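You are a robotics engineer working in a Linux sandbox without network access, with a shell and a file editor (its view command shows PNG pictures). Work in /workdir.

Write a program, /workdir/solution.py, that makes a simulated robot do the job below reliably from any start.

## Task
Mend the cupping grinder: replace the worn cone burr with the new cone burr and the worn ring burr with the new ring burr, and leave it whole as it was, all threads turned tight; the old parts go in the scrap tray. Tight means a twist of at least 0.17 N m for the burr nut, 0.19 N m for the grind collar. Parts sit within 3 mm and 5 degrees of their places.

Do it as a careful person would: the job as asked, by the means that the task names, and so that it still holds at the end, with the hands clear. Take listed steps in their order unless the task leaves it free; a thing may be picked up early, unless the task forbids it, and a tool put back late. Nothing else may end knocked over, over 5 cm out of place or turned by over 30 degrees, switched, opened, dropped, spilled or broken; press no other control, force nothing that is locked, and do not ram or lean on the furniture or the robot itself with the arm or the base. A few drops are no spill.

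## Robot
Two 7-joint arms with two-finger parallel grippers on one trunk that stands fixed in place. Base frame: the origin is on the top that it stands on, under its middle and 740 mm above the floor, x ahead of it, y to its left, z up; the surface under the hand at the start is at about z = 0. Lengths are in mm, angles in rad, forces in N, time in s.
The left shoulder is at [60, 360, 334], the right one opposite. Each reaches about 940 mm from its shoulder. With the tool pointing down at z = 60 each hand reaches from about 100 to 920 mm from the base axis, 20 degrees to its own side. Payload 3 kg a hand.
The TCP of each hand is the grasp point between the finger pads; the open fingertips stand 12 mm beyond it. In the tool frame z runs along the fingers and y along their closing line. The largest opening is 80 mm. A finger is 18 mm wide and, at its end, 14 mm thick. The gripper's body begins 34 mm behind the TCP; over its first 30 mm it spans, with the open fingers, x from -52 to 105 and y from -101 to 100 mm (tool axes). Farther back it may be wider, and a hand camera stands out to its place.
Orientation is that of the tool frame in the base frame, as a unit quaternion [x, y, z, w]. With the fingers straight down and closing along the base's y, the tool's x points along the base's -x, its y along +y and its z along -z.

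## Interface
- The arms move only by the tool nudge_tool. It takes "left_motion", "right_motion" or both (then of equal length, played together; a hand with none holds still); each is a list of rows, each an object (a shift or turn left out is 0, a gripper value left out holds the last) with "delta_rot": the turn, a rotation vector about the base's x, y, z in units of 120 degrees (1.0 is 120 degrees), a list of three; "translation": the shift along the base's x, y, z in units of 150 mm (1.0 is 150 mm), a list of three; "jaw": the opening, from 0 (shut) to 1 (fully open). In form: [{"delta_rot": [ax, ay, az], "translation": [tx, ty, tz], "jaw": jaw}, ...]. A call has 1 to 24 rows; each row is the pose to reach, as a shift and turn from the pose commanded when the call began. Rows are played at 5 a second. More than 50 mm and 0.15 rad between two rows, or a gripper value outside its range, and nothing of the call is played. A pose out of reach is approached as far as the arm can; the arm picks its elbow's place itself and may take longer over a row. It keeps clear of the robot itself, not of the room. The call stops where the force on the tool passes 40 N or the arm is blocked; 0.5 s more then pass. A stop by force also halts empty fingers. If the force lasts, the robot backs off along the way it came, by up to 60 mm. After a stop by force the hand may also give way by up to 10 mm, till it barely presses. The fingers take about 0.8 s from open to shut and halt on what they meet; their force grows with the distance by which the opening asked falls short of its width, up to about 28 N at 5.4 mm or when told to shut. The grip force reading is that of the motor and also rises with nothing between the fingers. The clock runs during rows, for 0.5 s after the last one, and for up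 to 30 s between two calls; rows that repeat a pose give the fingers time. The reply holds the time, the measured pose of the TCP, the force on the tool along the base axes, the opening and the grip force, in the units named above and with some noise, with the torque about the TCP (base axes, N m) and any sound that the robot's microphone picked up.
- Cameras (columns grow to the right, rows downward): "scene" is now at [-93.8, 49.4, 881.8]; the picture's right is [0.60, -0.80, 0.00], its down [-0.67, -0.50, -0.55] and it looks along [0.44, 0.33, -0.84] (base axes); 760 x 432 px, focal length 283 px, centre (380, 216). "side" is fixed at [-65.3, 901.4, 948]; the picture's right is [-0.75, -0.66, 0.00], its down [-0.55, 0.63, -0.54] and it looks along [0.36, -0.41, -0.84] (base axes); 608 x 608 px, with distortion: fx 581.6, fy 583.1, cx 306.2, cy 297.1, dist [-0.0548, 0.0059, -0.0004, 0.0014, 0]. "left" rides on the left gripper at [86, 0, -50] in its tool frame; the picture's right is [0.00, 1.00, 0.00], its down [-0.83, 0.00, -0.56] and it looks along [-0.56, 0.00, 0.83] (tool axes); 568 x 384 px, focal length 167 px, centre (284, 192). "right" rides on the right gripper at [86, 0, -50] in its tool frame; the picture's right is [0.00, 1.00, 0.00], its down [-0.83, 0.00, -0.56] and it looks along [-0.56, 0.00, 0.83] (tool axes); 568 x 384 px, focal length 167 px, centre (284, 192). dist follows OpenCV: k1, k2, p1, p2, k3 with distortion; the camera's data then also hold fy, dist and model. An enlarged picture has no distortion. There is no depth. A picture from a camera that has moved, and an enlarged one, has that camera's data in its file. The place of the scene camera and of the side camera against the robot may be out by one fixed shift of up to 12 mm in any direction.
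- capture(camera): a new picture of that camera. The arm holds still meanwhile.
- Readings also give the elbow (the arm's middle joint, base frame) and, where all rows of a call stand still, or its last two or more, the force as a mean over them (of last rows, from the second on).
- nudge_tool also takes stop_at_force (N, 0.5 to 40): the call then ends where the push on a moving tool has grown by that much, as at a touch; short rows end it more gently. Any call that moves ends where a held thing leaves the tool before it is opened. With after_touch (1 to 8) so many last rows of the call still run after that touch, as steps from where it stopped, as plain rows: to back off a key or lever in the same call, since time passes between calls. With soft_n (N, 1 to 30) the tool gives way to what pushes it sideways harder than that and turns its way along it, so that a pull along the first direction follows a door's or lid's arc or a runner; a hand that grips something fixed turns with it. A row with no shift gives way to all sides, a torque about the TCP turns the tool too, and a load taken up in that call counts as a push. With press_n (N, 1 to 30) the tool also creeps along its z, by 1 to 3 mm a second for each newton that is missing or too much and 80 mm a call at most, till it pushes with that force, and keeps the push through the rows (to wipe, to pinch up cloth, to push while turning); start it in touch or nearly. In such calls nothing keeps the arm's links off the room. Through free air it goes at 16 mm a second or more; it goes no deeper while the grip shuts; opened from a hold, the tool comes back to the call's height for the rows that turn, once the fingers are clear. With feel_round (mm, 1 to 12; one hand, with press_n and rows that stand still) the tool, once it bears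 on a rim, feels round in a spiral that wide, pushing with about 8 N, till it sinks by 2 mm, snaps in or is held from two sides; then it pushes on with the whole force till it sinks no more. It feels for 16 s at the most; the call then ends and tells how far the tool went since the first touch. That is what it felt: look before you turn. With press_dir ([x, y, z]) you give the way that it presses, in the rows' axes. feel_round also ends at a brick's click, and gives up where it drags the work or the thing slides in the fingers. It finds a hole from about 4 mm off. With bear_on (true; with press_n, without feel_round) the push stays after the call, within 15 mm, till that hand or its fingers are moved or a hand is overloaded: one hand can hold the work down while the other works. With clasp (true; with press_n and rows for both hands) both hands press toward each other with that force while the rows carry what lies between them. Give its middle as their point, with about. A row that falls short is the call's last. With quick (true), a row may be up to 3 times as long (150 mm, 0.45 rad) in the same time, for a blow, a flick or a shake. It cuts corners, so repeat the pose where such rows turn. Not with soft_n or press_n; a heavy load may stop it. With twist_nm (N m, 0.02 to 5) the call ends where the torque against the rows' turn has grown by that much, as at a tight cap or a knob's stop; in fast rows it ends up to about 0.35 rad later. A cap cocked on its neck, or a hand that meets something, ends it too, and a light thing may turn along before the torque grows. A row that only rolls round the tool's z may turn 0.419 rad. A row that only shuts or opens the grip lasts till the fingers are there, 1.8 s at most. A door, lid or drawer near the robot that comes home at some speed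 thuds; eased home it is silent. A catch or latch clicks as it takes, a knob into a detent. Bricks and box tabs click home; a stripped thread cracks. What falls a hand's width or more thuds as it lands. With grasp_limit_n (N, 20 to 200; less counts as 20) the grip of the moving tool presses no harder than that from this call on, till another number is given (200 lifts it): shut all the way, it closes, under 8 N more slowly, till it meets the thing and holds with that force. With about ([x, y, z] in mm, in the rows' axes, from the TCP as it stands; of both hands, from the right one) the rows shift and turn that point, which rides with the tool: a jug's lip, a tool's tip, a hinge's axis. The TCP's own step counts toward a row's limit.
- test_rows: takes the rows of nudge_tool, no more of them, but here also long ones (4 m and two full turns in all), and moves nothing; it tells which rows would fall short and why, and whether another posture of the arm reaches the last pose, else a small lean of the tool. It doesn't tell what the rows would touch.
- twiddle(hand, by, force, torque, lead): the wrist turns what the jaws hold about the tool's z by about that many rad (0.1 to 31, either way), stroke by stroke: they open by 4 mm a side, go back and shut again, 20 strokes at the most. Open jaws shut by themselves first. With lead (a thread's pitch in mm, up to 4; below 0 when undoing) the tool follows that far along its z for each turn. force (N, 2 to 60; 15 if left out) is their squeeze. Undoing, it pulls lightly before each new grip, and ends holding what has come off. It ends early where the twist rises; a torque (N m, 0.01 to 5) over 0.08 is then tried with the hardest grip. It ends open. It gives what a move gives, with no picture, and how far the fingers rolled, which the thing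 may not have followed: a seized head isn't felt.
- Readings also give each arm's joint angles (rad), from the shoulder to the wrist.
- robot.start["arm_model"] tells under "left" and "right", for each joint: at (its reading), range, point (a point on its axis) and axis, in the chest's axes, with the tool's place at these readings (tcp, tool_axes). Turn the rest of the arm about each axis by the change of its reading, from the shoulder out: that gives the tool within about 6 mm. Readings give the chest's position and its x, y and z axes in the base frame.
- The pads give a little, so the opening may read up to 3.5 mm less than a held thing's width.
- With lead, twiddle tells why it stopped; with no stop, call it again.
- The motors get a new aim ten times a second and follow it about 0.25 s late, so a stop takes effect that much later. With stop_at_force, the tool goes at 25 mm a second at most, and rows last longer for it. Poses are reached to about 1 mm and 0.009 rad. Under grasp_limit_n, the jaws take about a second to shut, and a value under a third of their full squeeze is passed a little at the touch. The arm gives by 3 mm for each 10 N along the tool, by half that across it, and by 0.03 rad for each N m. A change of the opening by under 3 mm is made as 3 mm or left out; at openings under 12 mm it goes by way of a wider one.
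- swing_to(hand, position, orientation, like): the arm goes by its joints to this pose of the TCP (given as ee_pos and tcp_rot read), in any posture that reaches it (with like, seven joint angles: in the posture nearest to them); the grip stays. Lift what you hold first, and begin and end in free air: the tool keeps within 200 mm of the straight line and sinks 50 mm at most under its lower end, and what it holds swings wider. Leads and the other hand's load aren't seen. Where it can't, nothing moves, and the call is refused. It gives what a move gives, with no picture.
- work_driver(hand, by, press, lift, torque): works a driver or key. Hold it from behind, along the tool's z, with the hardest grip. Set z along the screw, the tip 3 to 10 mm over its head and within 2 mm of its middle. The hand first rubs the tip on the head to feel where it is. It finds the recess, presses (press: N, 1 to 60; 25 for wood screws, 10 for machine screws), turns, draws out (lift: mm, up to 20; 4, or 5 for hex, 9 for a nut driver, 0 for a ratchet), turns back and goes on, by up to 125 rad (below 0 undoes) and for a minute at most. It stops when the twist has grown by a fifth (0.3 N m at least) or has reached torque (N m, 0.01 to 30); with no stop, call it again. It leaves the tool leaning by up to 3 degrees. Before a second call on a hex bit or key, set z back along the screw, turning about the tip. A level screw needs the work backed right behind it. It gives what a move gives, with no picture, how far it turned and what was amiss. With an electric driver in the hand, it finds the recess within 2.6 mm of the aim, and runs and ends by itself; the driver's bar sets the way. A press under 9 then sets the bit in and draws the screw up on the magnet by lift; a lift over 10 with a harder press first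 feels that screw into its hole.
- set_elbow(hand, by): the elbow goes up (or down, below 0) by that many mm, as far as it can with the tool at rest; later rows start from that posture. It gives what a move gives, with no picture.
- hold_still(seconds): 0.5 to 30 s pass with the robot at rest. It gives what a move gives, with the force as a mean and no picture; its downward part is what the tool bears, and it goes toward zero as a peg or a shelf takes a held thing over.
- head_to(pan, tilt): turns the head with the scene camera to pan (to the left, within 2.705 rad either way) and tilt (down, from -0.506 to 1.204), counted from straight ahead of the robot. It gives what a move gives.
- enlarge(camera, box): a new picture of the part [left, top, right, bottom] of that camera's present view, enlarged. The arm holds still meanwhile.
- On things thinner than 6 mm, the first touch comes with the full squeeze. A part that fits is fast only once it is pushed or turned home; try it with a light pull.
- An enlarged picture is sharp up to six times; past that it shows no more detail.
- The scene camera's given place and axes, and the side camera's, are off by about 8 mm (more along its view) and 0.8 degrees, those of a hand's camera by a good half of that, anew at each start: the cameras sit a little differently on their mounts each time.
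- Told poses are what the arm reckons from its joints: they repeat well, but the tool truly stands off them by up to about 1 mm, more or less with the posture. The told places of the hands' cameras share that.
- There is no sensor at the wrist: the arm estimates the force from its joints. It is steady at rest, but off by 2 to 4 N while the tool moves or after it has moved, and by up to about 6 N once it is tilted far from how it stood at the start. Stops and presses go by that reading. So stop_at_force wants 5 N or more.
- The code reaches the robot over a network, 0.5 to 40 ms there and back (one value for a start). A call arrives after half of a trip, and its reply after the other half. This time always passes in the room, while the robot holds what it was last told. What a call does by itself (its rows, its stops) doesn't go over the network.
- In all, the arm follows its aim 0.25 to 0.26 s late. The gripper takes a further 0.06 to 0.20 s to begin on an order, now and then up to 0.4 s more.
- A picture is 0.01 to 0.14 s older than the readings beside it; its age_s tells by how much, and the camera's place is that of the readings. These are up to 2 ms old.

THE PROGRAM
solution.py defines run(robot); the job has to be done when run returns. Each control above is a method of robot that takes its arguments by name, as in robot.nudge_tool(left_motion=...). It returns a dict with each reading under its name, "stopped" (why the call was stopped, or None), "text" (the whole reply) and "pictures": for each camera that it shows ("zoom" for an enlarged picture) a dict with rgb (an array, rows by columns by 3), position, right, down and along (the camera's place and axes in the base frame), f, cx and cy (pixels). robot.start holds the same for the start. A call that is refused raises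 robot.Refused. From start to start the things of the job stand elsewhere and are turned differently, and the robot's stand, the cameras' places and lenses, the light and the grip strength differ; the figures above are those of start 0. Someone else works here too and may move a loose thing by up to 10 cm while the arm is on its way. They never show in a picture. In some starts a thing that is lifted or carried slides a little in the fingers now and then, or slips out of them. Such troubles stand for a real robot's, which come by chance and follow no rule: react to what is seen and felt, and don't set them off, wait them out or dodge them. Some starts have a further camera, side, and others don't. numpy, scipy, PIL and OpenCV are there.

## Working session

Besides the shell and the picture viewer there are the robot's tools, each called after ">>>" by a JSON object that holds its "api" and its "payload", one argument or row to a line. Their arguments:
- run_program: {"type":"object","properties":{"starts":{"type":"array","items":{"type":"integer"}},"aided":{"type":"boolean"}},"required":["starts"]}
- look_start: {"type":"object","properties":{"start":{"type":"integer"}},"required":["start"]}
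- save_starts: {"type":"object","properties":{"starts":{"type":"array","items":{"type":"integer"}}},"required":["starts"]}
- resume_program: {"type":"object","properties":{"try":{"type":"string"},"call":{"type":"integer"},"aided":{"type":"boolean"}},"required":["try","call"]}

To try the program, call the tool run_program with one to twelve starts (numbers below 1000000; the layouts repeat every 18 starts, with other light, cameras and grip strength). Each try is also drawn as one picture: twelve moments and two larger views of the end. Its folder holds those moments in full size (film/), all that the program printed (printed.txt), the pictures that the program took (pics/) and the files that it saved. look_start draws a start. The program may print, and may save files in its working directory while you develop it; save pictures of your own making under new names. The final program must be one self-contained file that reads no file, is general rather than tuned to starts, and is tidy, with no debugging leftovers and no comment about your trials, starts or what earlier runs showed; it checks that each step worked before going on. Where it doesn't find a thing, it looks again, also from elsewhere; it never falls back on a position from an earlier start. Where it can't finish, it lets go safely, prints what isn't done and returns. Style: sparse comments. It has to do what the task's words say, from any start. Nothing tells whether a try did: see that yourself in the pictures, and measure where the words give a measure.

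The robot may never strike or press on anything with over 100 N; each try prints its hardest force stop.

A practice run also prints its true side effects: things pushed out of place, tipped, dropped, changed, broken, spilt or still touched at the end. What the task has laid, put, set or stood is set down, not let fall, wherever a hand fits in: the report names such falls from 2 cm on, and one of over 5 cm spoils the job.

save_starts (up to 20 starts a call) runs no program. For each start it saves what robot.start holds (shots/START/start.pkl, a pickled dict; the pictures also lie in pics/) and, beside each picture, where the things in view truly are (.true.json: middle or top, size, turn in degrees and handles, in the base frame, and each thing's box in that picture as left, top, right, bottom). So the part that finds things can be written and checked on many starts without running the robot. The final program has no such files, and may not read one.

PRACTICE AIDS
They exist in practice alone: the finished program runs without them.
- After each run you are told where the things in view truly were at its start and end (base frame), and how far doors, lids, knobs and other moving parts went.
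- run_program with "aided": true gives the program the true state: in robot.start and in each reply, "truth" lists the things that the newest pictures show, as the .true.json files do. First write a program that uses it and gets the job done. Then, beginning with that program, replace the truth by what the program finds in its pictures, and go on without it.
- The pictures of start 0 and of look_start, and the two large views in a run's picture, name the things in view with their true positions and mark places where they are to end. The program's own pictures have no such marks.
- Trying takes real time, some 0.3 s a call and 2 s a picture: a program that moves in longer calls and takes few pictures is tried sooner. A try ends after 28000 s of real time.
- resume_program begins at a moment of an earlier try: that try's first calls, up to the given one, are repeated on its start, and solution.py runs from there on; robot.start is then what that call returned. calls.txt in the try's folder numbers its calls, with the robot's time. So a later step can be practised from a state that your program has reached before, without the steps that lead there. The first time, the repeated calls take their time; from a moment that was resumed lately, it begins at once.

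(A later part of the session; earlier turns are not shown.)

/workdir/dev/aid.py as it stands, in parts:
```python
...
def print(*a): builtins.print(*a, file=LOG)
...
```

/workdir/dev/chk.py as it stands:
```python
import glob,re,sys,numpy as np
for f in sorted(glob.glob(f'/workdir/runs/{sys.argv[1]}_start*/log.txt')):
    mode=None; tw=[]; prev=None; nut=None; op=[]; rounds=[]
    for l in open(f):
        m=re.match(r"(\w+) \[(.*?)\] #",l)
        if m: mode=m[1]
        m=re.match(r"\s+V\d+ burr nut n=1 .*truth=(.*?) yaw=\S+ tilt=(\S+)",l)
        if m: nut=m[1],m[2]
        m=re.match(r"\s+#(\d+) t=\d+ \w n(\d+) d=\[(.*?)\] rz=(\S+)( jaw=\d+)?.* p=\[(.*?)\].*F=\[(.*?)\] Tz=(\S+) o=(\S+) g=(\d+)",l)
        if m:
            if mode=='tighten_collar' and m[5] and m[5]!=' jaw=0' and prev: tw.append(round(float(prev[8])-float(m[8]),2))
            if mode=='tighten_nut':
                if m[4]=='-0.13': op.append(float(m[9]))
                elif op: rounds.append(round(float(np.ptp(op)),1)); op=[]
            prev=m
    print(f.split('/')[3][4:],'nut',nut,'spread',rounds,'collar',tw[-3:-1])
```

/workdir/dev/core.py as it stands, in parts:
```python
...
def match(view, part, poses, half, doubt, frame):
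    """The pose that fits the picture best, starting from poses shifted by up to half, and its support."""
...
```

```bash
cd /workdir && head -c 1500 dev/t_nut.py; echo ------; head -c 1500 dev/t_nut2.py; echo ------; cat dev/nut.py; echo -----; awk '/^tighten_nut/{p=1} p&&n++<52' runs/038_start400016/log.txt | sed -E 's/ yaw=\S+ tilt=\S+//; s/ m=.*//' | cut -c1-130
```

```text
from recs import *
ims=[]
for pat,lo in (('028_start82',0),('029_start82',0)):
    R=[r for r in records(pat) if r.get('part')=='burr nut' and r.get('got') and r['t'] and r['hand'] and norm(r['hand'][0]-r['t']['centre'])<90]
    print([(r['n'],r['kind']) for r in R])
    for r in (R[:4] if pat<'029' else [x for x in R if x['n'] in (337,343,535,320)]):
        v=view_of(r); P=Pose(*r['got']); ims.append(draw(r,v,[],(NUT.middle(P),17),0.8))
sheet(ims,4)
------
import re,glob,sys,numpy as np
R=[]
for f in sorted(glob.glob('/workdir/runs/0[23]*_*/log.txt')):
    t=open(f).read()
    for j,s in enumerate(t.split('\ntighten_nut')[1:]):
        s=re.split(r'\n(?:install|recover)',s)[0]; cur=[]; k=0; prev=None
        for l in s.split('\n'):
            m=re.search(r'rz=(\S+).* F=\[(.*?)\] Tz=(\S+) o=(\S+) g=(\S+)',l)
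            if not m: continue
            row=(float(m[3]),float(m[4]),float(m[5]))
            if m[1]=='-0.13':
                if not cur: cur=[prev or row]
                cur.append(row)
            elif cur:
                if len(cur)==9: R.append((f.split('/')[3],k,np.array(cur)))
                k+=1; cur=[]
            prev=row
def feat(a):
    o=a[:,1]; T=a[1:,0]
    return (abs(np.diff(o))>0.15).sum(), np.ptp(o), abs(np.diff(T)).mean(), np.ptp(T), abs(np.diff(T,2)).mean()
if __name__=='__main__':
    np.set_printoptions(precision=2,suppress=True,linewidth=200)
    first=np.array([feat(a) for n,k,a in R if k==0]); late=np.array([feat(a) for n,k,a in R if k>=2])
    print(len(first),len(late))
    for i,nm in enumerate(('changes','ptp o','mean|dT|','ptp T','d2T')):
        print(nm,'first',np.percentile(first[:,i],[0,25,50,75,90,95,100]),'late',np.percentile(late[:,i],[0,1,5,10,25,50,100]))
    for n,k,a in R:
        F=feat(a)
        if k==0 and (F[0]>0 or F[2]>0.1) or k>=1 and (F[0]<3 or F[2]<0.08): print(n,k,'g',a[1,2],F[0],round(F[2],2),a[:,1],a[1:,0])
------
import re,glob,sys,numpy as np
for f in sorted(glob.glob(f'/workdir/runs/{sys.argv[1]}_*/log.txt')):
    t=open(f).read()
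    if 'tighten_nut' not in t: continue
    s=t[t.index('tighten_nut'):]; s=s[:s.index('install')] if 'install' in s else s
    rounds=[];cur=[];g=0
    for l in s.split('\n'):
        m=re.search(r'rz=(\S+).* F=\[(.*?)\] Tz=(\S+) o=(\S+) g=(\S+)',l)
        if not m: continue
        if m[1]=='-0.13': cur.append((float(m[3]),float(m[4]))); g=m[5]
        elif cur:
            a=np.array(cur); rounds.append(f"[{np.ptp(a[:,1]):.1f} {a[:,0].max():.2f}{'*' if 'STOP' in l else ''}]"); cur=[]
        if 'jaw=36' in l: rounds.append('free %s'%m[3])
    print(f.split('/')[3],'g',g,' '.join(rounds))
-----
tighten_nut ['right', '[305.6 49.6 151.0]'] #337 real=771 cpu=59
  #338 t=525 r n1 d=[0.0 0.0 0.0] rz=-0.13 p=[306.1 49.7 165.2] F=[3.8 0.6 1.0] Tz=-0.12 o=22.1 g=22
  #339 t=525 r n1 d=[0.0 0.0 0.0] rz=-0.13 p=[306.1 49.7 165.2] F=[3.6 -0.5 1.2] Tz=-0.22 o=22.1 g=22
  #340 t=526 r n1 d=[0.0 0.0 0.0] rz=-0.13 p=[306.1 49.7 165.1] F=[3.3 0.4 0.8] Tz=-0.23 o=22.1 g=22
  #341 t=527 r n1 d=[0.0 0.0 0.0] rz=-0.13 p=[306.0 49.6 165.2] F=[2.8 -0.4 2.3] Tz=-0.18 o=21.9 g=22
  #342 t=528 r n1 d=[0.0 0.0 0.0] rz=-0.13 p=[306.0 49.6 165.1] F=[3.5 -1.0 1.6] Tz=-0.13 o=21.9 g=22
  #343 t=528 r n1 d=[0.0 0.0 0.0] rz=-0.13 p=[306.0 49.6 165.1] F=[4.6 1.1 1.6] Tz=-0.10 o=21.9 g=22
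  #344 t=529 r n1 d=[0.0 0.0 0.0] rz=-0.13 p=[306.0 49.7 165.1] F=[4.1 1.2 1.5] Tz=-0.16 o=21.9 g=22
  #345 t=530 r n1 d=[0.0 0.0 0.0] rz=-0.13 p=[306.0 49.7 165.1] F=[3.1 -0.3 1.7] Tz=-0.12 o=21.9 g=22
  #346 t=534 r n20 d=[0.0 0.0 -0.5] rz=-2.50 p=[305.9 49.3 164.9] F=[4.6 0.3 0.8] Tz=0.07 o=22.5 g=22
  #347 t=536 r n2 d=[0.0 0.0 0.0] rz=0.00 jaw=36 p=[305.0 49.5 164.4] F=[0.9 0.0 1.3] Tz=0.01 o=35.4 g=0
  #348 t=538 r n9 d=[0.0 0.0 0.0] rz=3.52 p=[305.1 50.0 164.3] F=[0.8 -1.2 0.9] Tz=-0.07 o=35.4 g=0
  #349 t=539 r n1 d=[0.0 0.0 -0.1] rz=0.01 p=[305.1 50.0 164.3] F=[0.3 -0.1 0.8] Tz=-0.05 o=35.4 g=0
  #350 t=540 r n2 d=[0.0 0.0 0.0] rz=0.00 jaw=0 p=[306.1 49.6 164.3] F=[4.1 -0.6 1.8] Tz=-0.14 o=22.3 g=22
  #351 t=541 r n1 d=[0.0 0.0 0.0] rz=-0.13 p=[306.0 49.4 164.3] F=[3.6 1.0 1.4] Tz=0.07 o=22.1 g=22
  #352 t=541 r n1 d=[0.0 0.0 0.0] rz=-0.13 p=[305.9 49.3 164.3] F=[3.2 0.3 -0.2] Tz=0.17 o=22.3 g=22
  #353 t=542 r n1 d=[0.0 0.0 0.0] rz=-0.13 p=[305.5 49.0 164.4] F=[2.7 0.1 0.5] Tz=0.06 o=22.5 g=22
  #354 t=543 r n1 d=[0.0 0.0 0.0] rz=-0.13 p=[306.0 49.4 164.5] F=[2.7 0.2 1.0] Tz=-0.05 o=22.3 g=23
  #355 t=544 r n1 d=[0.0 0.0 0.0] rz=-0.13 p=[305.3 49.3 164.3] F=[2.9 -1.6 1.2] Tz=-0.10 o=22.1 g=22
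  #356 t=544 r n1 d=[0.0 0.0 0.0] rz=-0.13 p=[305.2 49.4 164.3] F=[1.2 0.6 0.0] Tz=0.16 o=22.3 g=22
  #357 t=545 r n1 d=[0.0 0.0 0.0] rz=-0.13 p=[305.1 49.5 164.3] F=[1.0 0.1 0.8] Tz=0.00 o=22.5 g=22
  #358 t=546 r n1 d=[0.0 0.0 0.0] rz=-0.13 p=[305.0 49.6 164.3] F=[1.2 -0.4 0.8] Tz=0.00 o=22.3 g=22
  #359 t=547 r n2 d=[0.0 0.0 0.0] rz=0.00 jaw=36 p=[304.9 49.6 164.2] F=[1.4 -0.7 0.7] Tz=-0.04 o=36.3 g=0
  #360 t=548 r n3 d=[0.0 0.0 0.0] rz=1.06 p=[305.1 49.6 165.2] F=[1.5 0.3 0.6] Tz=-0.18 o=36.3 g=0
  #361 t=549 r n1 d=[0.0 0.0 0.0] rz=0.01 p=[305.2 49.6 164.6] F=[0.3 -0.8 0.6] Tz=-0.15 o=36.3 g=0
  #362 t=550 r n2 d=[0.0 0.0 0.0] rz=0.00 jaw=0 p=[306.1 49.3 164.6] F=[3.2 -1.1 1.2] Tz=-0.17 o=22.3 g=22
  #363 t=551 r n1 d=[0.0 0.0 0.0] rz=-0.13 p=[306.0 49.1 164.6] F=[2.7 0.2 1.5] Tz=-0.07 o=22.1 g=22
  #364 t=552 r n1 d=[0.0 0.0 0.0] rz=-0.13 p=[306.2 49.7 164.6] F=[3.7 -1.1 1.0] Tz=0.22 o=22.1 g=22
  #365 t=552 r n1 d=[0.0 0.0 0.0] rz=-0.13 p=[306.0 49.4 164.6] F=[5.2 -1.0 0.6] Tz=0.17 o=22.5 g=22
  #366 t=553 r n1 d=[0.0 0.0 0.0] rz=-0.13 p=[305.6 49.2 164.6] F=[1.5 -1.8 2.2] Tz=0.11 o=22.5 g=22
  #367 t=554 r n1 d=[0.0 0.0 0.0] rz=-0.13 p=[306.0 49.6 164.6] F=[4.8 -1.8 1.0] Tz=-0.10 o=22.1 g=23
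  #368 t=555 r n1 d=[0.0 0.0 0.0] rz=-0.13 p=[305.3 49.3 164.5] F=[1.4 -0.8 1.3] Tz=0.16 o=22.1 g=22
  #369 t=556 r n1 d=[0.0 0.0 0.0] rz=-0.13 p=[305.3 49.4 164.4] F=[0.3 0.7 1.4] Tz=0.09 o=22.5 g=22
  #370 t=556 r n1 d=[0.0 0.0 0.0] rz=-0.13 p=[305.2 49.5 164.4] F=[0.6 0.0 2.1] Tz=0.01 o=22.5 g=22
  #371 t=558 r n2 d=[0.0 0.0 0.0] rz=0.00 jaw=36 p=[305.2 49.5 164.3] F=[0.8 0.5 1.0] Tz=-0.07 o=36.3 g=0
  #372 t=559 r n3 d=[0.0 0.0 0.0] rz=1.03 p=[305.0 49.8 164.3] F=[1.1 0.3 1.0] Tz=-0.11 o=36.3 g=0
  #373 t=559 r n1 d=[0.0 0.0 0.0] rz=0.01 p=[304.8 49.9 164.2] F=[1.3 0.1 1.1] Tz=-0.09 o=36.3 g=0
  #374 t=560 r n2 d=[0.0 0.0 0.0] rz=0.00 jaw=0 p=[306.0 49.4 164.5] F=[2.8 -0.3 1.0] Tz=-0.09 o=22.3 g=22
  #375 t=561 r n1 d=[0.0 0.0 0.0] rz=-0.13 p=[305.9 49.1 164.5] F=[1.6 0.3 -0.5] Tz=0.01 o=22.1 g=22
  #376 t=562 r n1 d=[0.0 0.0 0.0] rz=-0.13 p=[305.7 49.0 164.5] F=[3.7 -0.9 1.1] Tz=0.17 o=22.1 g=22
  #377 t=563 r n1 d=[0.0 0.0 0.0] rz=-0.13 p=[305.8 49.3 164.5] F=[3.1 0.1 1.0] Tz=0.09 o=22.5 g=22
  #378 t=563 r n1 d=[0.0 0.0 0.0] rz=-0.13 p=[305.5 49.1 164.3] F=[1.0 -3.2 3.2] Tz=0.06 o=22.5 g=22
  #379 t=564 r n1 d=[0.0 0.0 0.0] rz=-0.13 p=[306.0 49.6 164.3] F=[3.3 -0.6 0.2] Tz=-0.13 o=22.1 g=22
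  #380 t=565 r n1 d=[0.0 0.0 0.0] rz=-0.13 p=[305.3 49.2 164.3] F=[2.3 -2.0 2.1] Tz=0.13 o=22.1 g=22
  #381 t=566 r n1 d=[0.0 0.0 0.0] rz=-0.13 p=[305.1 49.3 164.3] F=[0.7 0.7 0.9] Tz=0.11 o=22.5 g=22
  #382 t=566 r n1 d=[0.0 0.0 0.0] rz=-0.13 p=[304.9 49.6 164.3] F=[2.0 2.0 0.5] Tz=-0.03 o=22.5 g=22
  #383 t=568 r n2 d=[0.0 0.0 0.0] rz=0.00 jaw=32 p=[304.9 49.6 164.3] F=[2.0 1.6 0.7] Tz=-0.13 o=31.5 g=0
  #384 t=569 r n4 d=[-0.0 -0.0 50.0] rz=0.00 p=[304.9 49.5 214.5] F=[0.0 1.0 -0.6] Tz=-0.11 o=31.5 g=0
  V385 burr nut n=1 half=18 s=0.87/0.35000000000000003 got=[306.6 49.7 159.0] tilt=1 truth=[306.0 50.0 158.0] err=[0.6 -0.3 1.0]
install ['new ring burr'] #385 real=860 cpu=59
take ['new ring burr', ''] #385 real=860 cpu=59
  #386 t=574 r swing e=[0.2 -0.0 -0.0] dq=0.01 q=[0.78 1.09 0.67 1.31 -0.13 1.07 -1.88] p=[221.2 332.3 69.7] F=[1.6 0.0 2.6] Tz=-0
```

```bash
cd /workdir && cat > dev/t_nut3.py <<'P'
from t_nut2 import *
import collections
B=collections.defaultdict(list)
for n,k,a in R: B[n].append(a)
out=[]
for n,rs in B.items():
    if n<'032' or len(rs)<3: continue
    free=[a for a in rs[:1] if np.ptp(a[1:5,1])<0.25]
    if not free: continue
    base=np.median(free[0][1:5,0]); peak=max(a[1:,0].max() for a in rs[1:])
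    out.append((round(peak-base,2),n,rs[-1][1,2]))
out.sort(); print(len(out),out[:6],np.percentile([o[0] for o in out],[0,10,50,90,100]))
P
cd dev && python3 t_nut3.py
```

```text
59 [(np.float64(0.22), '032_start144', np.float64(31.0)), (np.float64(0.22), '033_start175', np.float64(26.0)), (np.float64(0.22), '038_start400020', np.float64(34.0)), (np.float64(0.24), '034_start162', np.float64(38.0)), (np.float64(0.24), '038_start400013', np.float64(34.0)), (np.float64(0.26), '033_start148', np.float64(28.0))] [0.22  0.268 0.38  0.52  0.8  ]
```

>>> {"api": "run_program", "payload": {
  "starts": [400024,400025,400026,400027,400028,400029,400030,400031,400032,400033,400034,400035],
  "aided": true
}}

```text
start 400024: the program ran to its end; ended at 718 s after 479 calls; force stops 0; side effects: none; picture: runs/039_start400024/film.png
truly, at the start (base frame, mm): new cone burr middle [365.0, 124.0, 11.0], turned -67.0 degrees; new ring burr middle [230.0, 135.0, 11.0], turned -27.0 degrees; bean hopper middle [356.0, 0.0, 196.0], turned -90.0 degrees; hopper lid middle [356.0, 0.0, 245.0], turned -90.0 degrees; grind collar middle [356.0, 0.0, 144.0], turned -90.0 degrees; scrap tray top [330.0, -184.0, 4.0], turned -67.0 degrees
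truly, at the end (base frame, mm): new cone burr middle [356.0, 0.0, 140.0], turned -3.0 degrees; new ring burr middle [356.0, 0.0, 140.0], turned -90.0 degrees; bean hopper middle [356.0, 0.0, 196.0], turned 105.0 degrees; hopper lid middle [356.0, 1.0, 245.0], turned 25.0 degrees; grind collar middle [356.0, 0.0, 144.0], turned -179.0 degrees; worn cone burr middle [317.0, -157.0, 15.0], turned -164.0 degrees; worn ring burr middle [337.0, -204.0, 15.0], turned -125.0 degrees; scrap tray top [330.0, -184.0, 4.0], turned -67.0 degrees
FINISHED 478 calls, real 1113 #254 stopped in row 2 (left hand): it sank and bears again, or is held from two sides; the comm

start 400025: the program ran to its end; ended at 816 s after 554 calls; force stops 0; side effects: none; picture: runs/039_start400025/film.png
truly, at the start (base frame, mm): new cone burr middle [313.0, 520.0, 11.0], turned 172.0 degrees; new ring burr middle [97.0, 481.0, 11.0], turned -171.0 degrees; bean hopper middle [356.0, 200.0, 196.0], turned -90.0 degrees; hopper lid middle [356.0, 200.0, 245.0], turned -90.0 degrees; grind collar middle [356.0, 200.0, 144.0], turned -90.0 degrees; scrap tray top [414.0, -77.0, 4.0], turned -92.0 degrees
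truly, at the end (base frame, mm): new cone burr middle [356.0, 200.0, 140.0], turned -53.0 degrees; new ring burr middle [356.0, 200.0, 140.0], turned 90.0 degrees; bean hopper middle [357.0, 200.0, 196.0], turned -104.0 degrees; hopper lid middle [357.0, 200.0, 245.0], turned -150.0 degrees; grind collar middle [356.0, 200.0, 144.0], turned -56.0 degrees; worn cone burr middle [413.0, -107.0, 15.0], turned -135.0 degrees; worn ring burr middle [424.0, -58.0, 15.0], turned -60.0 degrees; scrap tray top [414.0, -77.0, 4.0], turned -92.0 degrees
FINISHED 552 calls, real 1234

start 400026: the program ran to its end; ended at 752 s after 486 calls; force stops 0; side effects: none; picture: runs/039_start400026/film.png
truly, at the start (base frame, mm): new cone burr middle [414.0, 215.0, 11.0], turned -90.0 degrees; new ring burr middle [186.0, 196.0, 11.0], turned -91.0 degrees; bean hopper middle [356.0, 0.0, 196.0], turned -90.0 degrees; hopper lid middle [356.0, 0.0, 245.0], turned -90.0 degrees; grind collar middle [356.0, 0.0, 144.0], turned -90.0 degrees; scrap tray top [284.0, -248.0, 4.0], turned -128.0 degrees
truly, at the end (base frame, mm): new cone burr middle [356.0, 1.0, 140.0], turned -105.0 degrees; new ring burr middle [357.0, 0.0, 140.0], turned -90.0 degrees; bean hopper middle [357.0, 0.0, 196.0], turned -92.0 degrees; hopper lid middle [356.0, 0.0, 245.0], turned 0.0 degrees; grind collar middle [356.0, 0.0, 144.0], turned 0.0 degrees; worn cone burr middle [267.0, -272.0, 15.0], turned -75.0 degrees; worn ring burr middle [295.0, -231.0, 15.0], turned 45.0 degrees; scrap tray top [284.0, -248.0, 4.0], turned -128.0 degrees
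FINISHED 484 calls, real 1160 #263 stopped in row 2 (left hand): it sank and bears again, or is held from two sides; the comm

start 400027: the program ran to its end; ended at 834 s after 536 calls; force stops 3, the hardest at 40 N; side effects: none; picture: runs/039_start400027/film.png
truly, at the start (base frame, mm): new cone burr middle [304.0, 398.0, 11.0], turned 86.0 degrees; new ring burr middle [72.0, 114.0, 11.0], turned -14.0 degrees; bean hopper middle [256.0, 50.0, 196.0], turned -90.0 degrees; hopper lid middle [256.0, 50.0, 245.0], turned -90.0 degrees; grind collar middle [256.0, 50.0, 144.0], turned -90.0 degrees; scrap tray top [137.0, -220.0, 4.0], turned -63.0 degrees; grinder leaflet middle [444.0, 40.0, 133.0], turned -87.0 degrees
truly, at the end (base frame, mm): new cone burr middle [256.0, 50.0, 140.0], turned -110.0 degrees; new ring burr middle [256.0, 50.0, 140.0], turned -91.0 degrees; bean hopper middle [257.0, 50.0, 196.0], turned -75.0 degrees; hopper lid middle [256.0, 51.0, 245.0], turned -90.0 degrees; grind collar middle [256.0, 50.0, 144.0], turned -40.0 degrees; worn cone burr middle [148.0, -248.0, 15.0], turned 85.0 degrees; worn ring burr middle [133.0, -201.0, 15.0], turned -109.0 degrees; scrap tray top [137.0, -220.0, 4.0], turned -63.0 degrees
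FINISHED 528 calls, real 1279 #446 stopped in row 1 (left hand): the force on the tool passed its limit at 40 N (the readings; #472 stopped in row 5 (left hand): the force on the tool passed its limit at 40 N (the readings; #476 stopped in row 2 (left hand): the force on the tool passed its limit at 40 N (the readings

start 400028: the program ran to its end; ended at 708 s after 486 calls; force stops 0; side effects: none; picture: runs/039_start400028/film.png
truly, at the start (base frame, mm): new cone burr middle [319.0, 269.0, 11.0], turned -146.0 degrees; new ring burr middle [256.0, 200.0, 11.0], turned 100.0 degrees; bean hopper middle [356.0, 50.0, 196.0], turned -90.0 degrees; hopper lid middle [356.0, 50.0, 245.0], turned -90.0 degrees; grind collar middle [356.0, 50.0, 144.0], turned -90.0 degrees; scrap tray top [356.0, -227.0, 4.0], turned -53.0 degrees; grinder leaflet middle [584.0, -42.0, 133.0], turned -93.0 degrees
truly, at the end (base frame, mm): new cone burr middle [356.0, 50.0, 140.0], turned -72.0 degrees; new ring burr middle [355.0, 50.0, 140.0], turned -90.0 degrees; bean hopper middle [356.0, 49.0, 196.0], turned -119.0 degrees; hopper lid middle [356.0, 50.0, 245.0], turned 165.0 degrees; grind collar middle [356.0, 50.0, 144.0], turned 36.0 degrees; worn cone burr middle [374.0, -252.0, 15.0], turned 180.0 degrees; worn ring burr middle [343.0, -212.0, 15.0], turned -120.0 degrees; scrap tray top [356.0, -227.0, 4.0], turned -53.0 degrees
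FINISHED 480 calls, real 1104

start 400029: the program ran to its end; ended at 778 s after 524 calls; force stops 0; side effects: none; picture: runs/039_start400029/film.png
truly, at the start (base frame, mm): new cone burr middle [238.0, 259.0, 11.0], turned 115.0 degrees; new ring burr middle [215.0, 436.0, 11.0], turned 36.0 degrees; bean hopper middle [356.0, 100.0, 196.0], turned -90.0 degrees; hopper lid middle [356.0, 100.0, 245.0], turned -90.0 degrees; grind collar middle [356.0, 100.0, 144.0], turned -90.0 degrees; scrap tray top [288.0, -199.0, 4.0], turned -98.0 degrees; grinder leaflet middle [587.0, -20.0, 133.0], turned -94.0 degrees
truly, at the end (base frame, mm): new cone burr middle [356.0, 100.0, 140.0], turned 99.0 degrees; new ring burr middle [356.0, 100.0, 140.0], turned 90.0 degrees; bean hopper middle [355.0, 100.0, 196.0], turned -91.0 degrees; hopper lid middle [355.0, 101.0, 245.0], turned -120.0 degrees; grind collar middle [356.0, 100.0, 144.0], turned 136.0 degrees; worn cone burr middle [293.0, -170.0, 15.0], turned -45.0 degrees; worn ring burr middle [282.0, -220.0, 15.0], turned 105.0 degrees; scrap tray top [288.0, -199.0, 4.0], turned -98.0 degrees
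FINISHED 521 calls, real 1160 #439 stopped in row 2 (right hand): it sank and bears again, or is held from two sides; the com

start 400030: the program ran to its end; ended at 929 s after 589 calls; force stops 0; side effects: none; picture: runs/039_start400030/film.png
truly, at the start (base frame, mm): new cone burr middle [49.0, 661.0, 11.0], turned -1.0 degrees; new ring burr middle [374.0, 550.0, 11.0], turned -20.0 degrees; bean hopper middle [306.0, 350.0, 196.0], turned -90.0 degrees; hopper lid middle [306.0, 350.0, 245.0], turned -90.0 degrees; grind collar middle [306.0, 350.0, 144.0], turned -90.0 degrees; scrap tray top [249.0, 144.0, 4.0], turned -101.0 degrees; grinder leaflet middle [512.0, 256.0, 133.0], turned -99.0 degrees
truly, at the end (base frame, mm): new cone burr middle [306.0, 350.0, 140.0], turned 119.0 degrees; new ring burr middle [307.0, 350.0, 140.0], turned 90.0 degrees; bean hopper middle [306.0, 350.0, 196.0], turned -90.0 degrees; hopper lid middle [306.0, 351.0, 245.0], turned -180.0 degrees; grind collar middle [306.0, 350.0, 144.0], turned -31.0 degrees; worn cone burr middle [243.0, 114.0, 15.0], turned 150.0 degrees; worn ring burr middle [253.0, 166.0, 15.0], turned -90.0 degrees; scrap tray top [249.0, 144.0, 4.0], turned -101.0 degrees
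FINISHED 589 calls, real 1360

start 400031: the program ran to its end; ended at 748 s after 518 calls; force stops 0; side effects: none; picture: runs/039_start400031/film.png
truly, at the start (base frame, mm): new cone burr middle [96.0, 157.0, 11.0], turned 14.0 degrees; new ring burr middle [252.0, 314.0, 11.0], turned -56.0 degrees; bean hopper middle [306.0, 150.0, 196.0], turned -90.0 degrees; hopper lid middle [306.0, 150.0, 245.0], turned -90.0 degrees; grind collar middle [306.0, 150.0, 144.0], turned -90.0 degrees; scrap tray top [247.0, -154.0, 4.0], turned -111.0 degrees; grinder leaflet middle [534.0, 78.0, 133.0], turned -106.0 degrees
truly, at the end (base frame, mm): new cone burr middle [306.0, 150.0, 140.0], turned -91.0 degrees; new ring burr middle [306.0, 150.0, 140.0], turned -90.0 degrees; bean hopper middle [306.0, 150.0, 196.0], turned -74.0 degrees; hopper lid middle [307.0, 150.0, 245.0], turned -122.0 degrees; grind collar middle [306.0, 150.0, 144.0], turned 52.0 degrees; worn cone burr middle [257.0, -126.0, 15.0], turned 75.0 degrees; worn ring burr middle [236.0, -176.0, 15.0], turned 12.0 degrees; scrap tray top [246.0, -154.0, 4.0], turned -111.0 degrees
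FINISHED 512 calls, real 1192

start 400032: the program ran to its end; ended at 1004 s after 635 calls; force stops 0; side effects: none; picture: runs/039_start400032/film.png
truly, at the start (base frame, mm): new cone burr middle [181.0, 697.0, 11.0], turned -49.0 degrees; new ring burr middle [368.0, 563.0, 11.0], turned 19.0 degrees; bean hopper middle [356.0, 400.0, 196.0], turned -90.0 degrees; hopper lid middle [356.0, 400.0, 245.0], turned -90.0 degrees; grind collar middle [356.0, 400.0, 144.0], turned -90.0 degrees; scrap tray top [320.0, 207.0, 4.0], turned -73.0 degrees; grinder leaflet middle [616.0, 430.0, 133.0], turned -98.0 degrees
truly, at the end (base frame, mm): new cone burr middle [356.0, 400.0, 140.0], turned -159.0 degrees; new ring burr middle [356.0, 400.0, 140.0], turned 92.0 degrees; bean hopper middle [356.0, 400.0, 196.0], turned -167.0 degrees; hopper lid middle [356.0, 401.0, 245.0], turned -47.0 degrees; grind collar middle [356.0, 400.0, 144.0], turned -47.0 degrees; worn cone burr middle [332.0, 178.0, 15.0], turned 150.0 degrees; worn ring burr middle [308.0, 224.0, 15.0], turned 88.0 degrees; scrap tray top [323.0, 207.0, 4.0], turned -72.0 degrees
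FINISHED 629 calls, real 1419 #438 something slipped from the left hand; #438 recover grind collar; #492 the grind collar cannot be seen well; #492 recover grind collar

start 400033: the program ran to its end; ended at 714 s after 480 calls; force stops 0; side effects: none; picture: runs/039_start400033/film.png
truly, at the start (base frame, mm): new cone burr middle [297.0, 242.0, 11.0], turned 117.0 degrees; new ring burr middle [221.0, 179.0, 11.0], turned -25.0 degrees; bean hopper middle [306.0, 50.0, 196.0], turned -90.0 degrees; hopper lid middle [306.0, 50.0, 245.0], turned -90.0 degrees; grind collar middle [306.0, 50.0, 144.0], turned -90.0 degrees; scrap tray top [237.0, -217.0, 4.0], turned -59.0 degrees; grinder leaflet middle [522.0, 153.0, 133.0], turned -100.0 degrees
truly, at the end (base frame, mm): new cone burr middle [306.0, 50.0, 140.0], turned -4.0 degrees; new ring burr middle [307.0, 50.0, 140.0], turned -90.0 degrees; bean hopper middle [307.0, 50.0, 196.0], turned -45.0 degrees; hopper lid middle [307.0, 50.0, 245.0], turned -105.0 degrees; grind collar middle [306.0, 50.0, 144.0], turned 137.0 degrees; worn cone burr middle [255.0, -242.0, 15.0], turned 75.0 degrees; worn ring burr middle [231.0, -197.0, 15.0], turned 135.0 degrees; scrap tray top [237.0, -217.0, 4.0], turned -59.0 degrees
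FINISHED 476 calls, real 1133

start 400034: the program ran to its end; ended at 763 s after 510 calls; force stops 0; side effects: none; picture: runs/039_start400034/film.png
truly, at the start (base frame, mm): new cone burr middle [221.0, 166.0, 11.0], turned 61.0 degrees; new ring burr middle [195.0, 332.0, 11.0], turned 26.0 degrees; bean hopper middle [306.0, 50.0, 196.0], turned -90.0 degrees; hopper lid middle [306.0, 50.0, 245.0], turned -90.0 degrees; grind collar middle [306.0, 50.0, 144.0], turned -90.0 degrees; scrap tray top [295.0, -187.0, 4.0], turned -93.0 degrees; grinder leaflet middle [496.0, -48.0, 133.0], turned -94.0 degrees
truly, at the end (base frame, mm): new cone burr middle [306.0, 50.0, 140.0], turned -90.0 degrees; new ring burr middle [307.0, 50.0, 140.0], turned -90.0 degrees; bean hopper middle [306.0, 50.0, 196.0], turned -90.0 degrees; hopper lid middle [307.0, 50.0, 245.0], turned -94.0 degrees; grind collar middle [306.0, 50.0, 144.0], turned 52.0 degrees; worn cone burr middle [298.0, -157.0, 15.0], turned 153.0 degrees; worn ring burr middle [286.0, -208.0, 15.0], turned 105.0 degrees; scrap tray top [295.0, -187.0, 4.0], turned -93.0 degrees
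FINISHED 505 calls, real 1163

start 400035: the program ran to its end; ended at 727 s after 488 calls; force stops 0; side effects: none; picture: runs/039_start400035/film.png
truly, at the start (base frame, mm): new cone burr middle [124.0, 158.0, 11.0], turned -179.0 degrees; new ring burr middle [264.0, 195.0, 11.0], turned -73.0 degrees; bean hopper middle [306.0, 50.0, 196.0], turned -90.0 degrees; hopper lid middle [306.0, 50.0, 245.0], turned -90.0 degrees; grind collar middle [306.0, 50.0, 144.0], turned -90.0 degrees; scrap tray top [292.0, -187.0, 4.0], turned -109.0 degrees; grinder leaflet middle [484.0, 136.0, 133.0], turned -85.0 degrees
truly, at the end (base frame, mm): new cone burr middle [306.0, 50.0, 140.0], turned 16.0 degrees; new ring burr middle [306.0, 50.0, 140.0], turned 88.0 degrees; bean hopper middle [307.0, 50.0, 196.0], turned -90.0 degrees; hopper lid middle [307.0, 50.0, 245.0], turned -103.0 degrees; grind collar middle [306.0, 50.0, 144.0], turned -7.0 degrees; worn cone burr middle [303.0, -160.0, 15.0], turned -180.0 degrees; worn ring burr middle [283.0, -202.0, 15.0], turned 94.0 degrees; scrap tray top [292.0, -187.0, 4.0], turned -109.0 degrees
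FINISHED 483 calls, real 1168
```

```bash
cd /workdir && python3 dev/chk.py 039; cat > dev/lg.sh <<'P'
#!/bin/bash
# lg.sh run from to
awk -v a=$2 -v b=$3 '{ if (match($0,/[#V][0-9]+/)) n=substr($0,RSTART+1,RLENGTH-1)+0; if (n>=a && n<=b) print }' /workdir/runs/$1/log.txt | sed -E 's/ e=\[[^]]*\] dq=\S+ q=\[[^]]*\]//; s/ m=[0-9.]+//; s/ t=[0-9]+//' | cut -c1-${4:-150}
P
chmod +x dev/lg.sh; dev/lg.sh 039_start400027 434 482
```

```text
start400024 nut ('[356.0 0.0 158.0]', '0') spread [0.0, 0.3, 0.3, 0.6] collar [0.29, 0.3]
start400025 nut ('[356.0 200.0 158.0]', '0') spread [0.0, 0.3, 0.3, 0.3] collar [0.31, 0.84]
start400026 nut ('[356.0 0.0 158.0]', '0') spread [0.3, 0.6, 0.6, 0.6] collar [0.52, 0.31]
start400027 nut ('[256.0 50.0 158.0]', '0') spread [0.0, 0.3, 0.3, 0.3] collar [0.11, 0.06]
start400028 nut ('[356.0 50.0 158.0]', '0') spread [0.0, 0.4, 0.7, 0.7] collar [0.41, 0.65]
start400029 nut ('[356.0 100.0 158.0]', '0') spread [0.0, 0.3, 0.3, 0.6] collar [0.37, 0.57]
start400030 nut ('[306.0 350.0 158.0]', '0') spread [0.0, 0.3, 0.3, 0.3] collar [0.29, 0.49]
start400031 nut ('[306.0 150.0 158.0]', '0') spread [0.0, 0.7, 0.7, 0.7] collar [0.33, 0.95]
start400032 nut ('[356.0 400.0 158.0]', '0') spread [0.0, 0.5, 0.5, 0.5] collar [0.27, 0.31]
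start400033 nut ('[306.0 50.0 158.0]', '0') spread [0.0, 0.5, 0.5, 0.4] collar [0.3, 0.49]
start400034 nut ('[306.0 50.0 158.0]', '0') spread [0.0, 0.3, 0.3, 0.3] collar [0.34, 0.28]
start400035 nut ('[306.0 50.0 158.0]', '0') spread [0.0, 0.4, 0.5, 0.5] collar [0.29, 1.03]
  #434 l n12 d=[0.0 0.0 0.0] rz=4.89 p=[257.1 51.7 161.0] yaw=0.75 tilt=0.00 F=[0.1 1.4 -1.7] Tz=-0.06 o=72.4 g=0  
  #435 l n1 d=[-0.7 0.0 -0.4] rz=0.00 p=[256.1 51.8 160.9] yaw=0.75 tilt=0.00 F=[0.9 0.3 -1.4] Tz=-0.12 o=72.4 g=0  
  #436 l n2 d=[0.0 0.0 0.0] rz=0.00 jaw=0 p=[257.4 50.7 161.2] yaw=0.75 tilt=0.01 F=[1.0 -1.5 -0.8] Tz=-0.11 o=58.1 g=44  
  #437 l n12 d=[0.0 0.0 -1.6] rz=-4.90 p=[255.4 50.9 159.7] yaw=2.13 tilt=0.01 F=[-4.4 2.9 2.7] Tz=0.08 o=58.1 g=43  
  #438 l n2 d=[0.0 0.0 0.0] rz=0.00 jaw=72 p=[255.4 51.0 159.7] yaw=2.13 tilt=0.00 F=[0.4 1.4 -1.4] Tz=0.08 o=72.1 g=0  
  #439 l n12 d=[0.0 0.0 0.0] rz=4.90 p=[256.6 51.5 158.5] yaw=0.76 tilt=0.01 F=[-0.3 -1.0 -1.5] Tz=-0.11 o=72.1 g=0  
  #440 l n1 d=[0.0 0.0 0.0] rz=-0.00 p=[256.7 51.5 158.5] yaw=0.76 tilt=0.01 F=[0.0 -0.7 -1.6] Tz=0.02 o=72.1 g=0  
  #441 l n2 d=[0.0 0.0 0.0] rz=0.00 jaw=0 p=[257.1 50.5 159.1] yaw=0.76 tilt=0.01 F=[1.8 2.2 6.6] Tz=0.02 o=58.4 g=43  
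  #442 l n12 d=[0.0 0.0 -1.6] rz=-4.90 p=[255.3 50.6 157.4] yaw=2.14 tilt=0.00 F=[-3.6 -0.1 1.0] Tz=0.08 o=58.4 g=43  
  #443 l n2 d=[0.0 0.0 0.0] rz=0.00 jaw=72 p=[256.4 50.8 157.4] yaw=2.14 tilt=0.00 F=[-0.4 0.0 -0.8] Tz=0.14 o=71.8 g=0  
  #444 l n12 d=[0.0 0.0 0.0] rz=4.90 p=[256.3 51.3 157.9] yaw=0.76 tilt=0.00 F=[0.5 0.7 -1.1] Tz=0.08 o=71.8 g=0  
  #445 l n1 d=[0.0 0.0 -0.0] rz=0.00 p=[256.3 51.6 157.6] yaw=0.76 tilt=0.00 F=[0.8 1.0 -1.4] Tz=0.02 o=71.8 g=0  
  #446 l n2 d=[0.0 0.0 0.0] rz=0.00 jaw=0 p=[257.5 50.5 158.1] yaw=0.76 tilt=0.00 F=[1.0 0.1 -1.7] Tz=0.05 o=58.1 g=43 STOP stopped in row 1 (left han
  #447 l n4 d=[-1.2 -1.5 -0.5] rz=-1.61 p=[257.2 48.6 157.6] yaw=-0.85 tilt=0.00 F=[4.3 -2.9 -0.4] Tz=0.23 o=58.8 g=17  
  #448 l n2 d=[0.0 0.0 0.0] rz=0.00 jaw=72 p=[257.2 48.6 157.6] yaw=-0.86 tilt=0.00 F=[0.9 0.3 -0.5] Tz=0.19 o=71.8 g=0  
  #449 l n5 d=[0.0 0.0 0.0] rz=1.75 p=[255.8 49.1 157.2] yaw=0.90 tilt=0.01 F=[0.4 -0.5 -0.8] Tz=-0.04 o=71.8 g=0  
  #450 l n1 d=[-0.1 1.3 -0.6] rz=0.01 p=[255.9 50.3 157.4] yaw=0.91 tilt=0.00 F=[0.6 -0.2 -0.3] Tz=0.09 o=71.8 g=0  
  #451 l n2 d=[0.0 0.0 0.0] rz=0.00 jaw=0 p=[256.6 49.9 157.5] yaw=0.91 tilt=0.00 F=[-0.3 0.6 3.9] Tz=0.02 o=58.1 g=43  
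tighten_collar ['left', '[256.2 50.3 123.0]'] #451 real=1164 cpu=78
  #452 l n5 d=[0.0 0.0 -0.2] rz=-0.50 p=[256.7 49.7 157.3] yaw=0.41 tilt=0.01 F=[4.9 0.8 2.1] Tz=0.11 o=58.1 g=43  
  #453 l n2 d=[0.0 0.0 0.0] rz=0.00 jaw=72 p=[256.7 49.8 157.3] yaw=0.41 tilt=0.01 F=[1.1 0.3 0.0] Tz=0.11 o=72.1 g=0  
  #454 l n1 d=[0.0 0.0 -0.8] rz=0.00 p=[256.3 50.8 156.0] yaw=0.41 tilt=0.01 F=[1.6 0.5 -0.9] Tz=0.01 o=72.1 g=0  
  #455 l n2 d=[0.0 0.0 0.0] rz=0.00 jaw=0 p=[256.7 49.6 155.9] yaw=0.41 tilt=0.01 F=[4.5 -4.9 0.7] Tz=0.06 o=57.7 g=43  
  #456 l n5 d=[0.0 0.0 -0.2] rz=-0.50 p=[256.7 49.4 155.8] yaw=-0.09 tilt=0.01 F=[7.4 -3.9 -2.3] Tz=0.14 o=57.7 g=43  
  #457 l n2 d=[0.0 0.0 0.0] rz=0.00 jaw=72 p=[256.8 49.4 155.7] yaw=-0.09 tilt=0.01 F=[2.1 0.0 -1.9] Tz=0.07 o=71.8 g=0  
  #458 l n1 d=[0.0 0.0 0.2] rz=0.00 p=[255.7 50.4 155.5] yaw=-0.09 tilt=0.01 F=[0.6 -0.4 -2.1] Tz=0.14 o=71.8 g=0  
  #459 l n2 d=[0.0 0.0 0.0] rz=0.00 jaw=0 p=[255.7 49.4 155.5] yaw=-0.09 tilt=0.01 F=[0.7 -3.6 -2.1] Tz=0.06 o=57.7 g=42  
  #460 l n5 d=[0.0 0.0 -0.2] rz=-0.50 p=[255.8 49.7 155.4] yaw=-0.59 tilt=0.01 F=[-1.0 0.2 -0.4] Tz=0.16 o=57.7 g=43  
  #461 l n2 d=[0.0 0.0 0.0] rz=0.00 jaw=72 p=[255.9 49.6 155.4] yaw=-0.59 tilt=0.01 F=[-0.6 0.5 -0.3] Tz=0.17 o=71.8 g=0  
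  #462 l n1 d=[0.0 0.0 0.2] rz=-0.00 p=[255.8 49.6 155.4] yaw=-0.59 tilt=0.01 F=[-0.7 0.3 -0.4] Tz=0.16 o=71.8 g=0  
  #463 l n2 d=[0.0 0.0 0.0] rz=0.00 jaw=0 p=[255.8 49.9 156.3] yaw=-0.59 tilt=0.01 F=[-0.5 -0.3 -0.7] Tz=0.09 o=58.1 g=43  
  #464 l n5 d=[0.0 0.0 -0.2] rz=-0.50 p=[256.0 50.1 156.2] yaw=-1.09 tilt=0.01 F=[1.3 -0.9 -1.3] Tz=0.00 o=58.1 g=43  
  #465 l n2 d=[0.0 0.0 0.0] rz=0.00 jaw=72 p=[256.0 50.1 156.1] yaw=-1.09 tilt=0.01 F=[1.4 -0.7 -1.3] Tz=0.05 o=72.1 g=0  
  #466 l n1 d=[0.0 0.0 0.2] rz=-0.00 p=[256.0 50.1 156.1] yaw=-1.09 tilt=0.01 F=[1.4 -0.7 -1.2] Tz=0.05 o=72.1 g=0  
  #467 l n2 d=[0.0 0.0 0.0] rz=0.00 jaw=0 p=[256.0 50.1 156.1] yaw=-1.09 tilt=0.01 F=[1.2 -0.7 -1.3] Tz=0.04 o=58.1 g=43  
  #468 l n5 d=[0.0 0.0 -0.2] rz=-0.50 p=[256.3 50.2 156.0] yaw=-1.58 tilt=0.01 F=[1.4 -0.7 -1.5] Tz=0.16 o=58.1 g=43  
  #469 l n2 d=[0.0 0.0 0.0] rz=0.00 jaw=72 p=[256.3 50.2 155.9] yaw=-1.59 tilt=0.01 F=[1.1 -0.7 -1.5] Tz=0.02 o=72.1 g=0  
  #470 l n1 d=[0.0 0.0 0.2] rz=-0.00 p=[256.3 50.2 156.0] yaw=-1.59 tilt=0.01 F=[1.1 -0.5 -1.5] Tz=0.03 o=72.1 g=0  
  #471 l n2 d=[0.0 0.0 0.0] rz=0.00 jaw=0 p=[256.3 50.2 156.0] yaw=-1.59 tilt=0.01 F=[1.1 -0.5 -1.5] Tz=0.01 o=57.7 g=43  
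  #472 l n5 d=[0.0 0.0 -0.2] rz=-0.50 p=[256.1 49.8 156.1] yaw=-1.94 tilt=0.01 F=[1.7 -1.1 0.2] Tz=0.03 o=58.1 g=43 STOP stopped in row 5 (left hand):
  #473 l n2 d=[0.0 0.0 0.0] rz=0.00 jaw=72 p=[256.1 49.8 156.0] yaw=-1.94 tilt=0.01 F=[0.5 -0.5 0.3] Tz=-0.08 o=72.1 g=0  
  #474 l n1 d=[0.1 0.5 -0.1] rz=-0.00 p=[256.4 50.4 155.9] yaw=-1.94 tilt=0.00 F=[0.1 -2.1 -0.8] Tz=-0.03 o=72.1 g=0  
  #475 l n2 d=[0.0 0.0 0.0] rz=0.00 jaw=0 p=[256.5 50.3 155.9] yaw=-1.94 tilt=0.00 F=[-0.3 -1.7 -1.2] Tz=0.07 o=58.1 g=42  
  #476 l n2 d=[0.0 0.0 -0.0] rz=-0.15 p=[256.6 50.5 156.0] yaw=-1.97 tilt=0.00 F=[-0.7 -0.9 -2.0] Tz=0.15 o=58.4 g=43 STOP stopped in row 2 (left hand
  #477 l n2 d=[0.0 0.0 0.0] rz=0.00 jaw=72 p=[256.6 50.5 156.0] yaw=-1.97 tilt=0.00 F=[-0.9 -0.8 -2.2] Tz=0.09 o=72.4 g=0  
  #478 l n2 d=[0.0 0.0 0.0] rz=0.00 jaw=80 p=[256.6 50.5 155.9] yaw=-1.97 tilt=0.00 F=[-0.9 -0.9 -2.2] Tz=0.09 o=80.1 g=0  
  #479 l n4 d=[0.1 -0.1 50.0] rz=0.00 p=[256.2 50.1 206.2] yaw=-1.97 tilt=0.00 F=[-0.2 1.2 -1.2] Tz=0.04 o=80.1 g=0  
  V480 grind collar n=1 half=18 s=0.59/0.35000000000000003 got=[256.5 50.7 144.3] tilt=0 truth=[256.0 50.0 144.0] yaw=-40 tilt=0 err=[0.5 0.7 0.3]
install ['bean hopper'] #480 real=1205 cpu=79
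take ['bean hopper', ''] #480 real=1205 cpu=79
  #481 l swing p=[510.1 347.3 399.8] yaw=-0.93 tilt=0.00 F=[0.9 0.8 -2.5] Tz=0.03 o=80.1 g=0  
  #482 l swing p=[318.8 750.0 443.5] yaw=0.13 tilt=0.00 F=[0.8 -1.2 -0.3] Tz=0.12 o=80.1 g=0  
```

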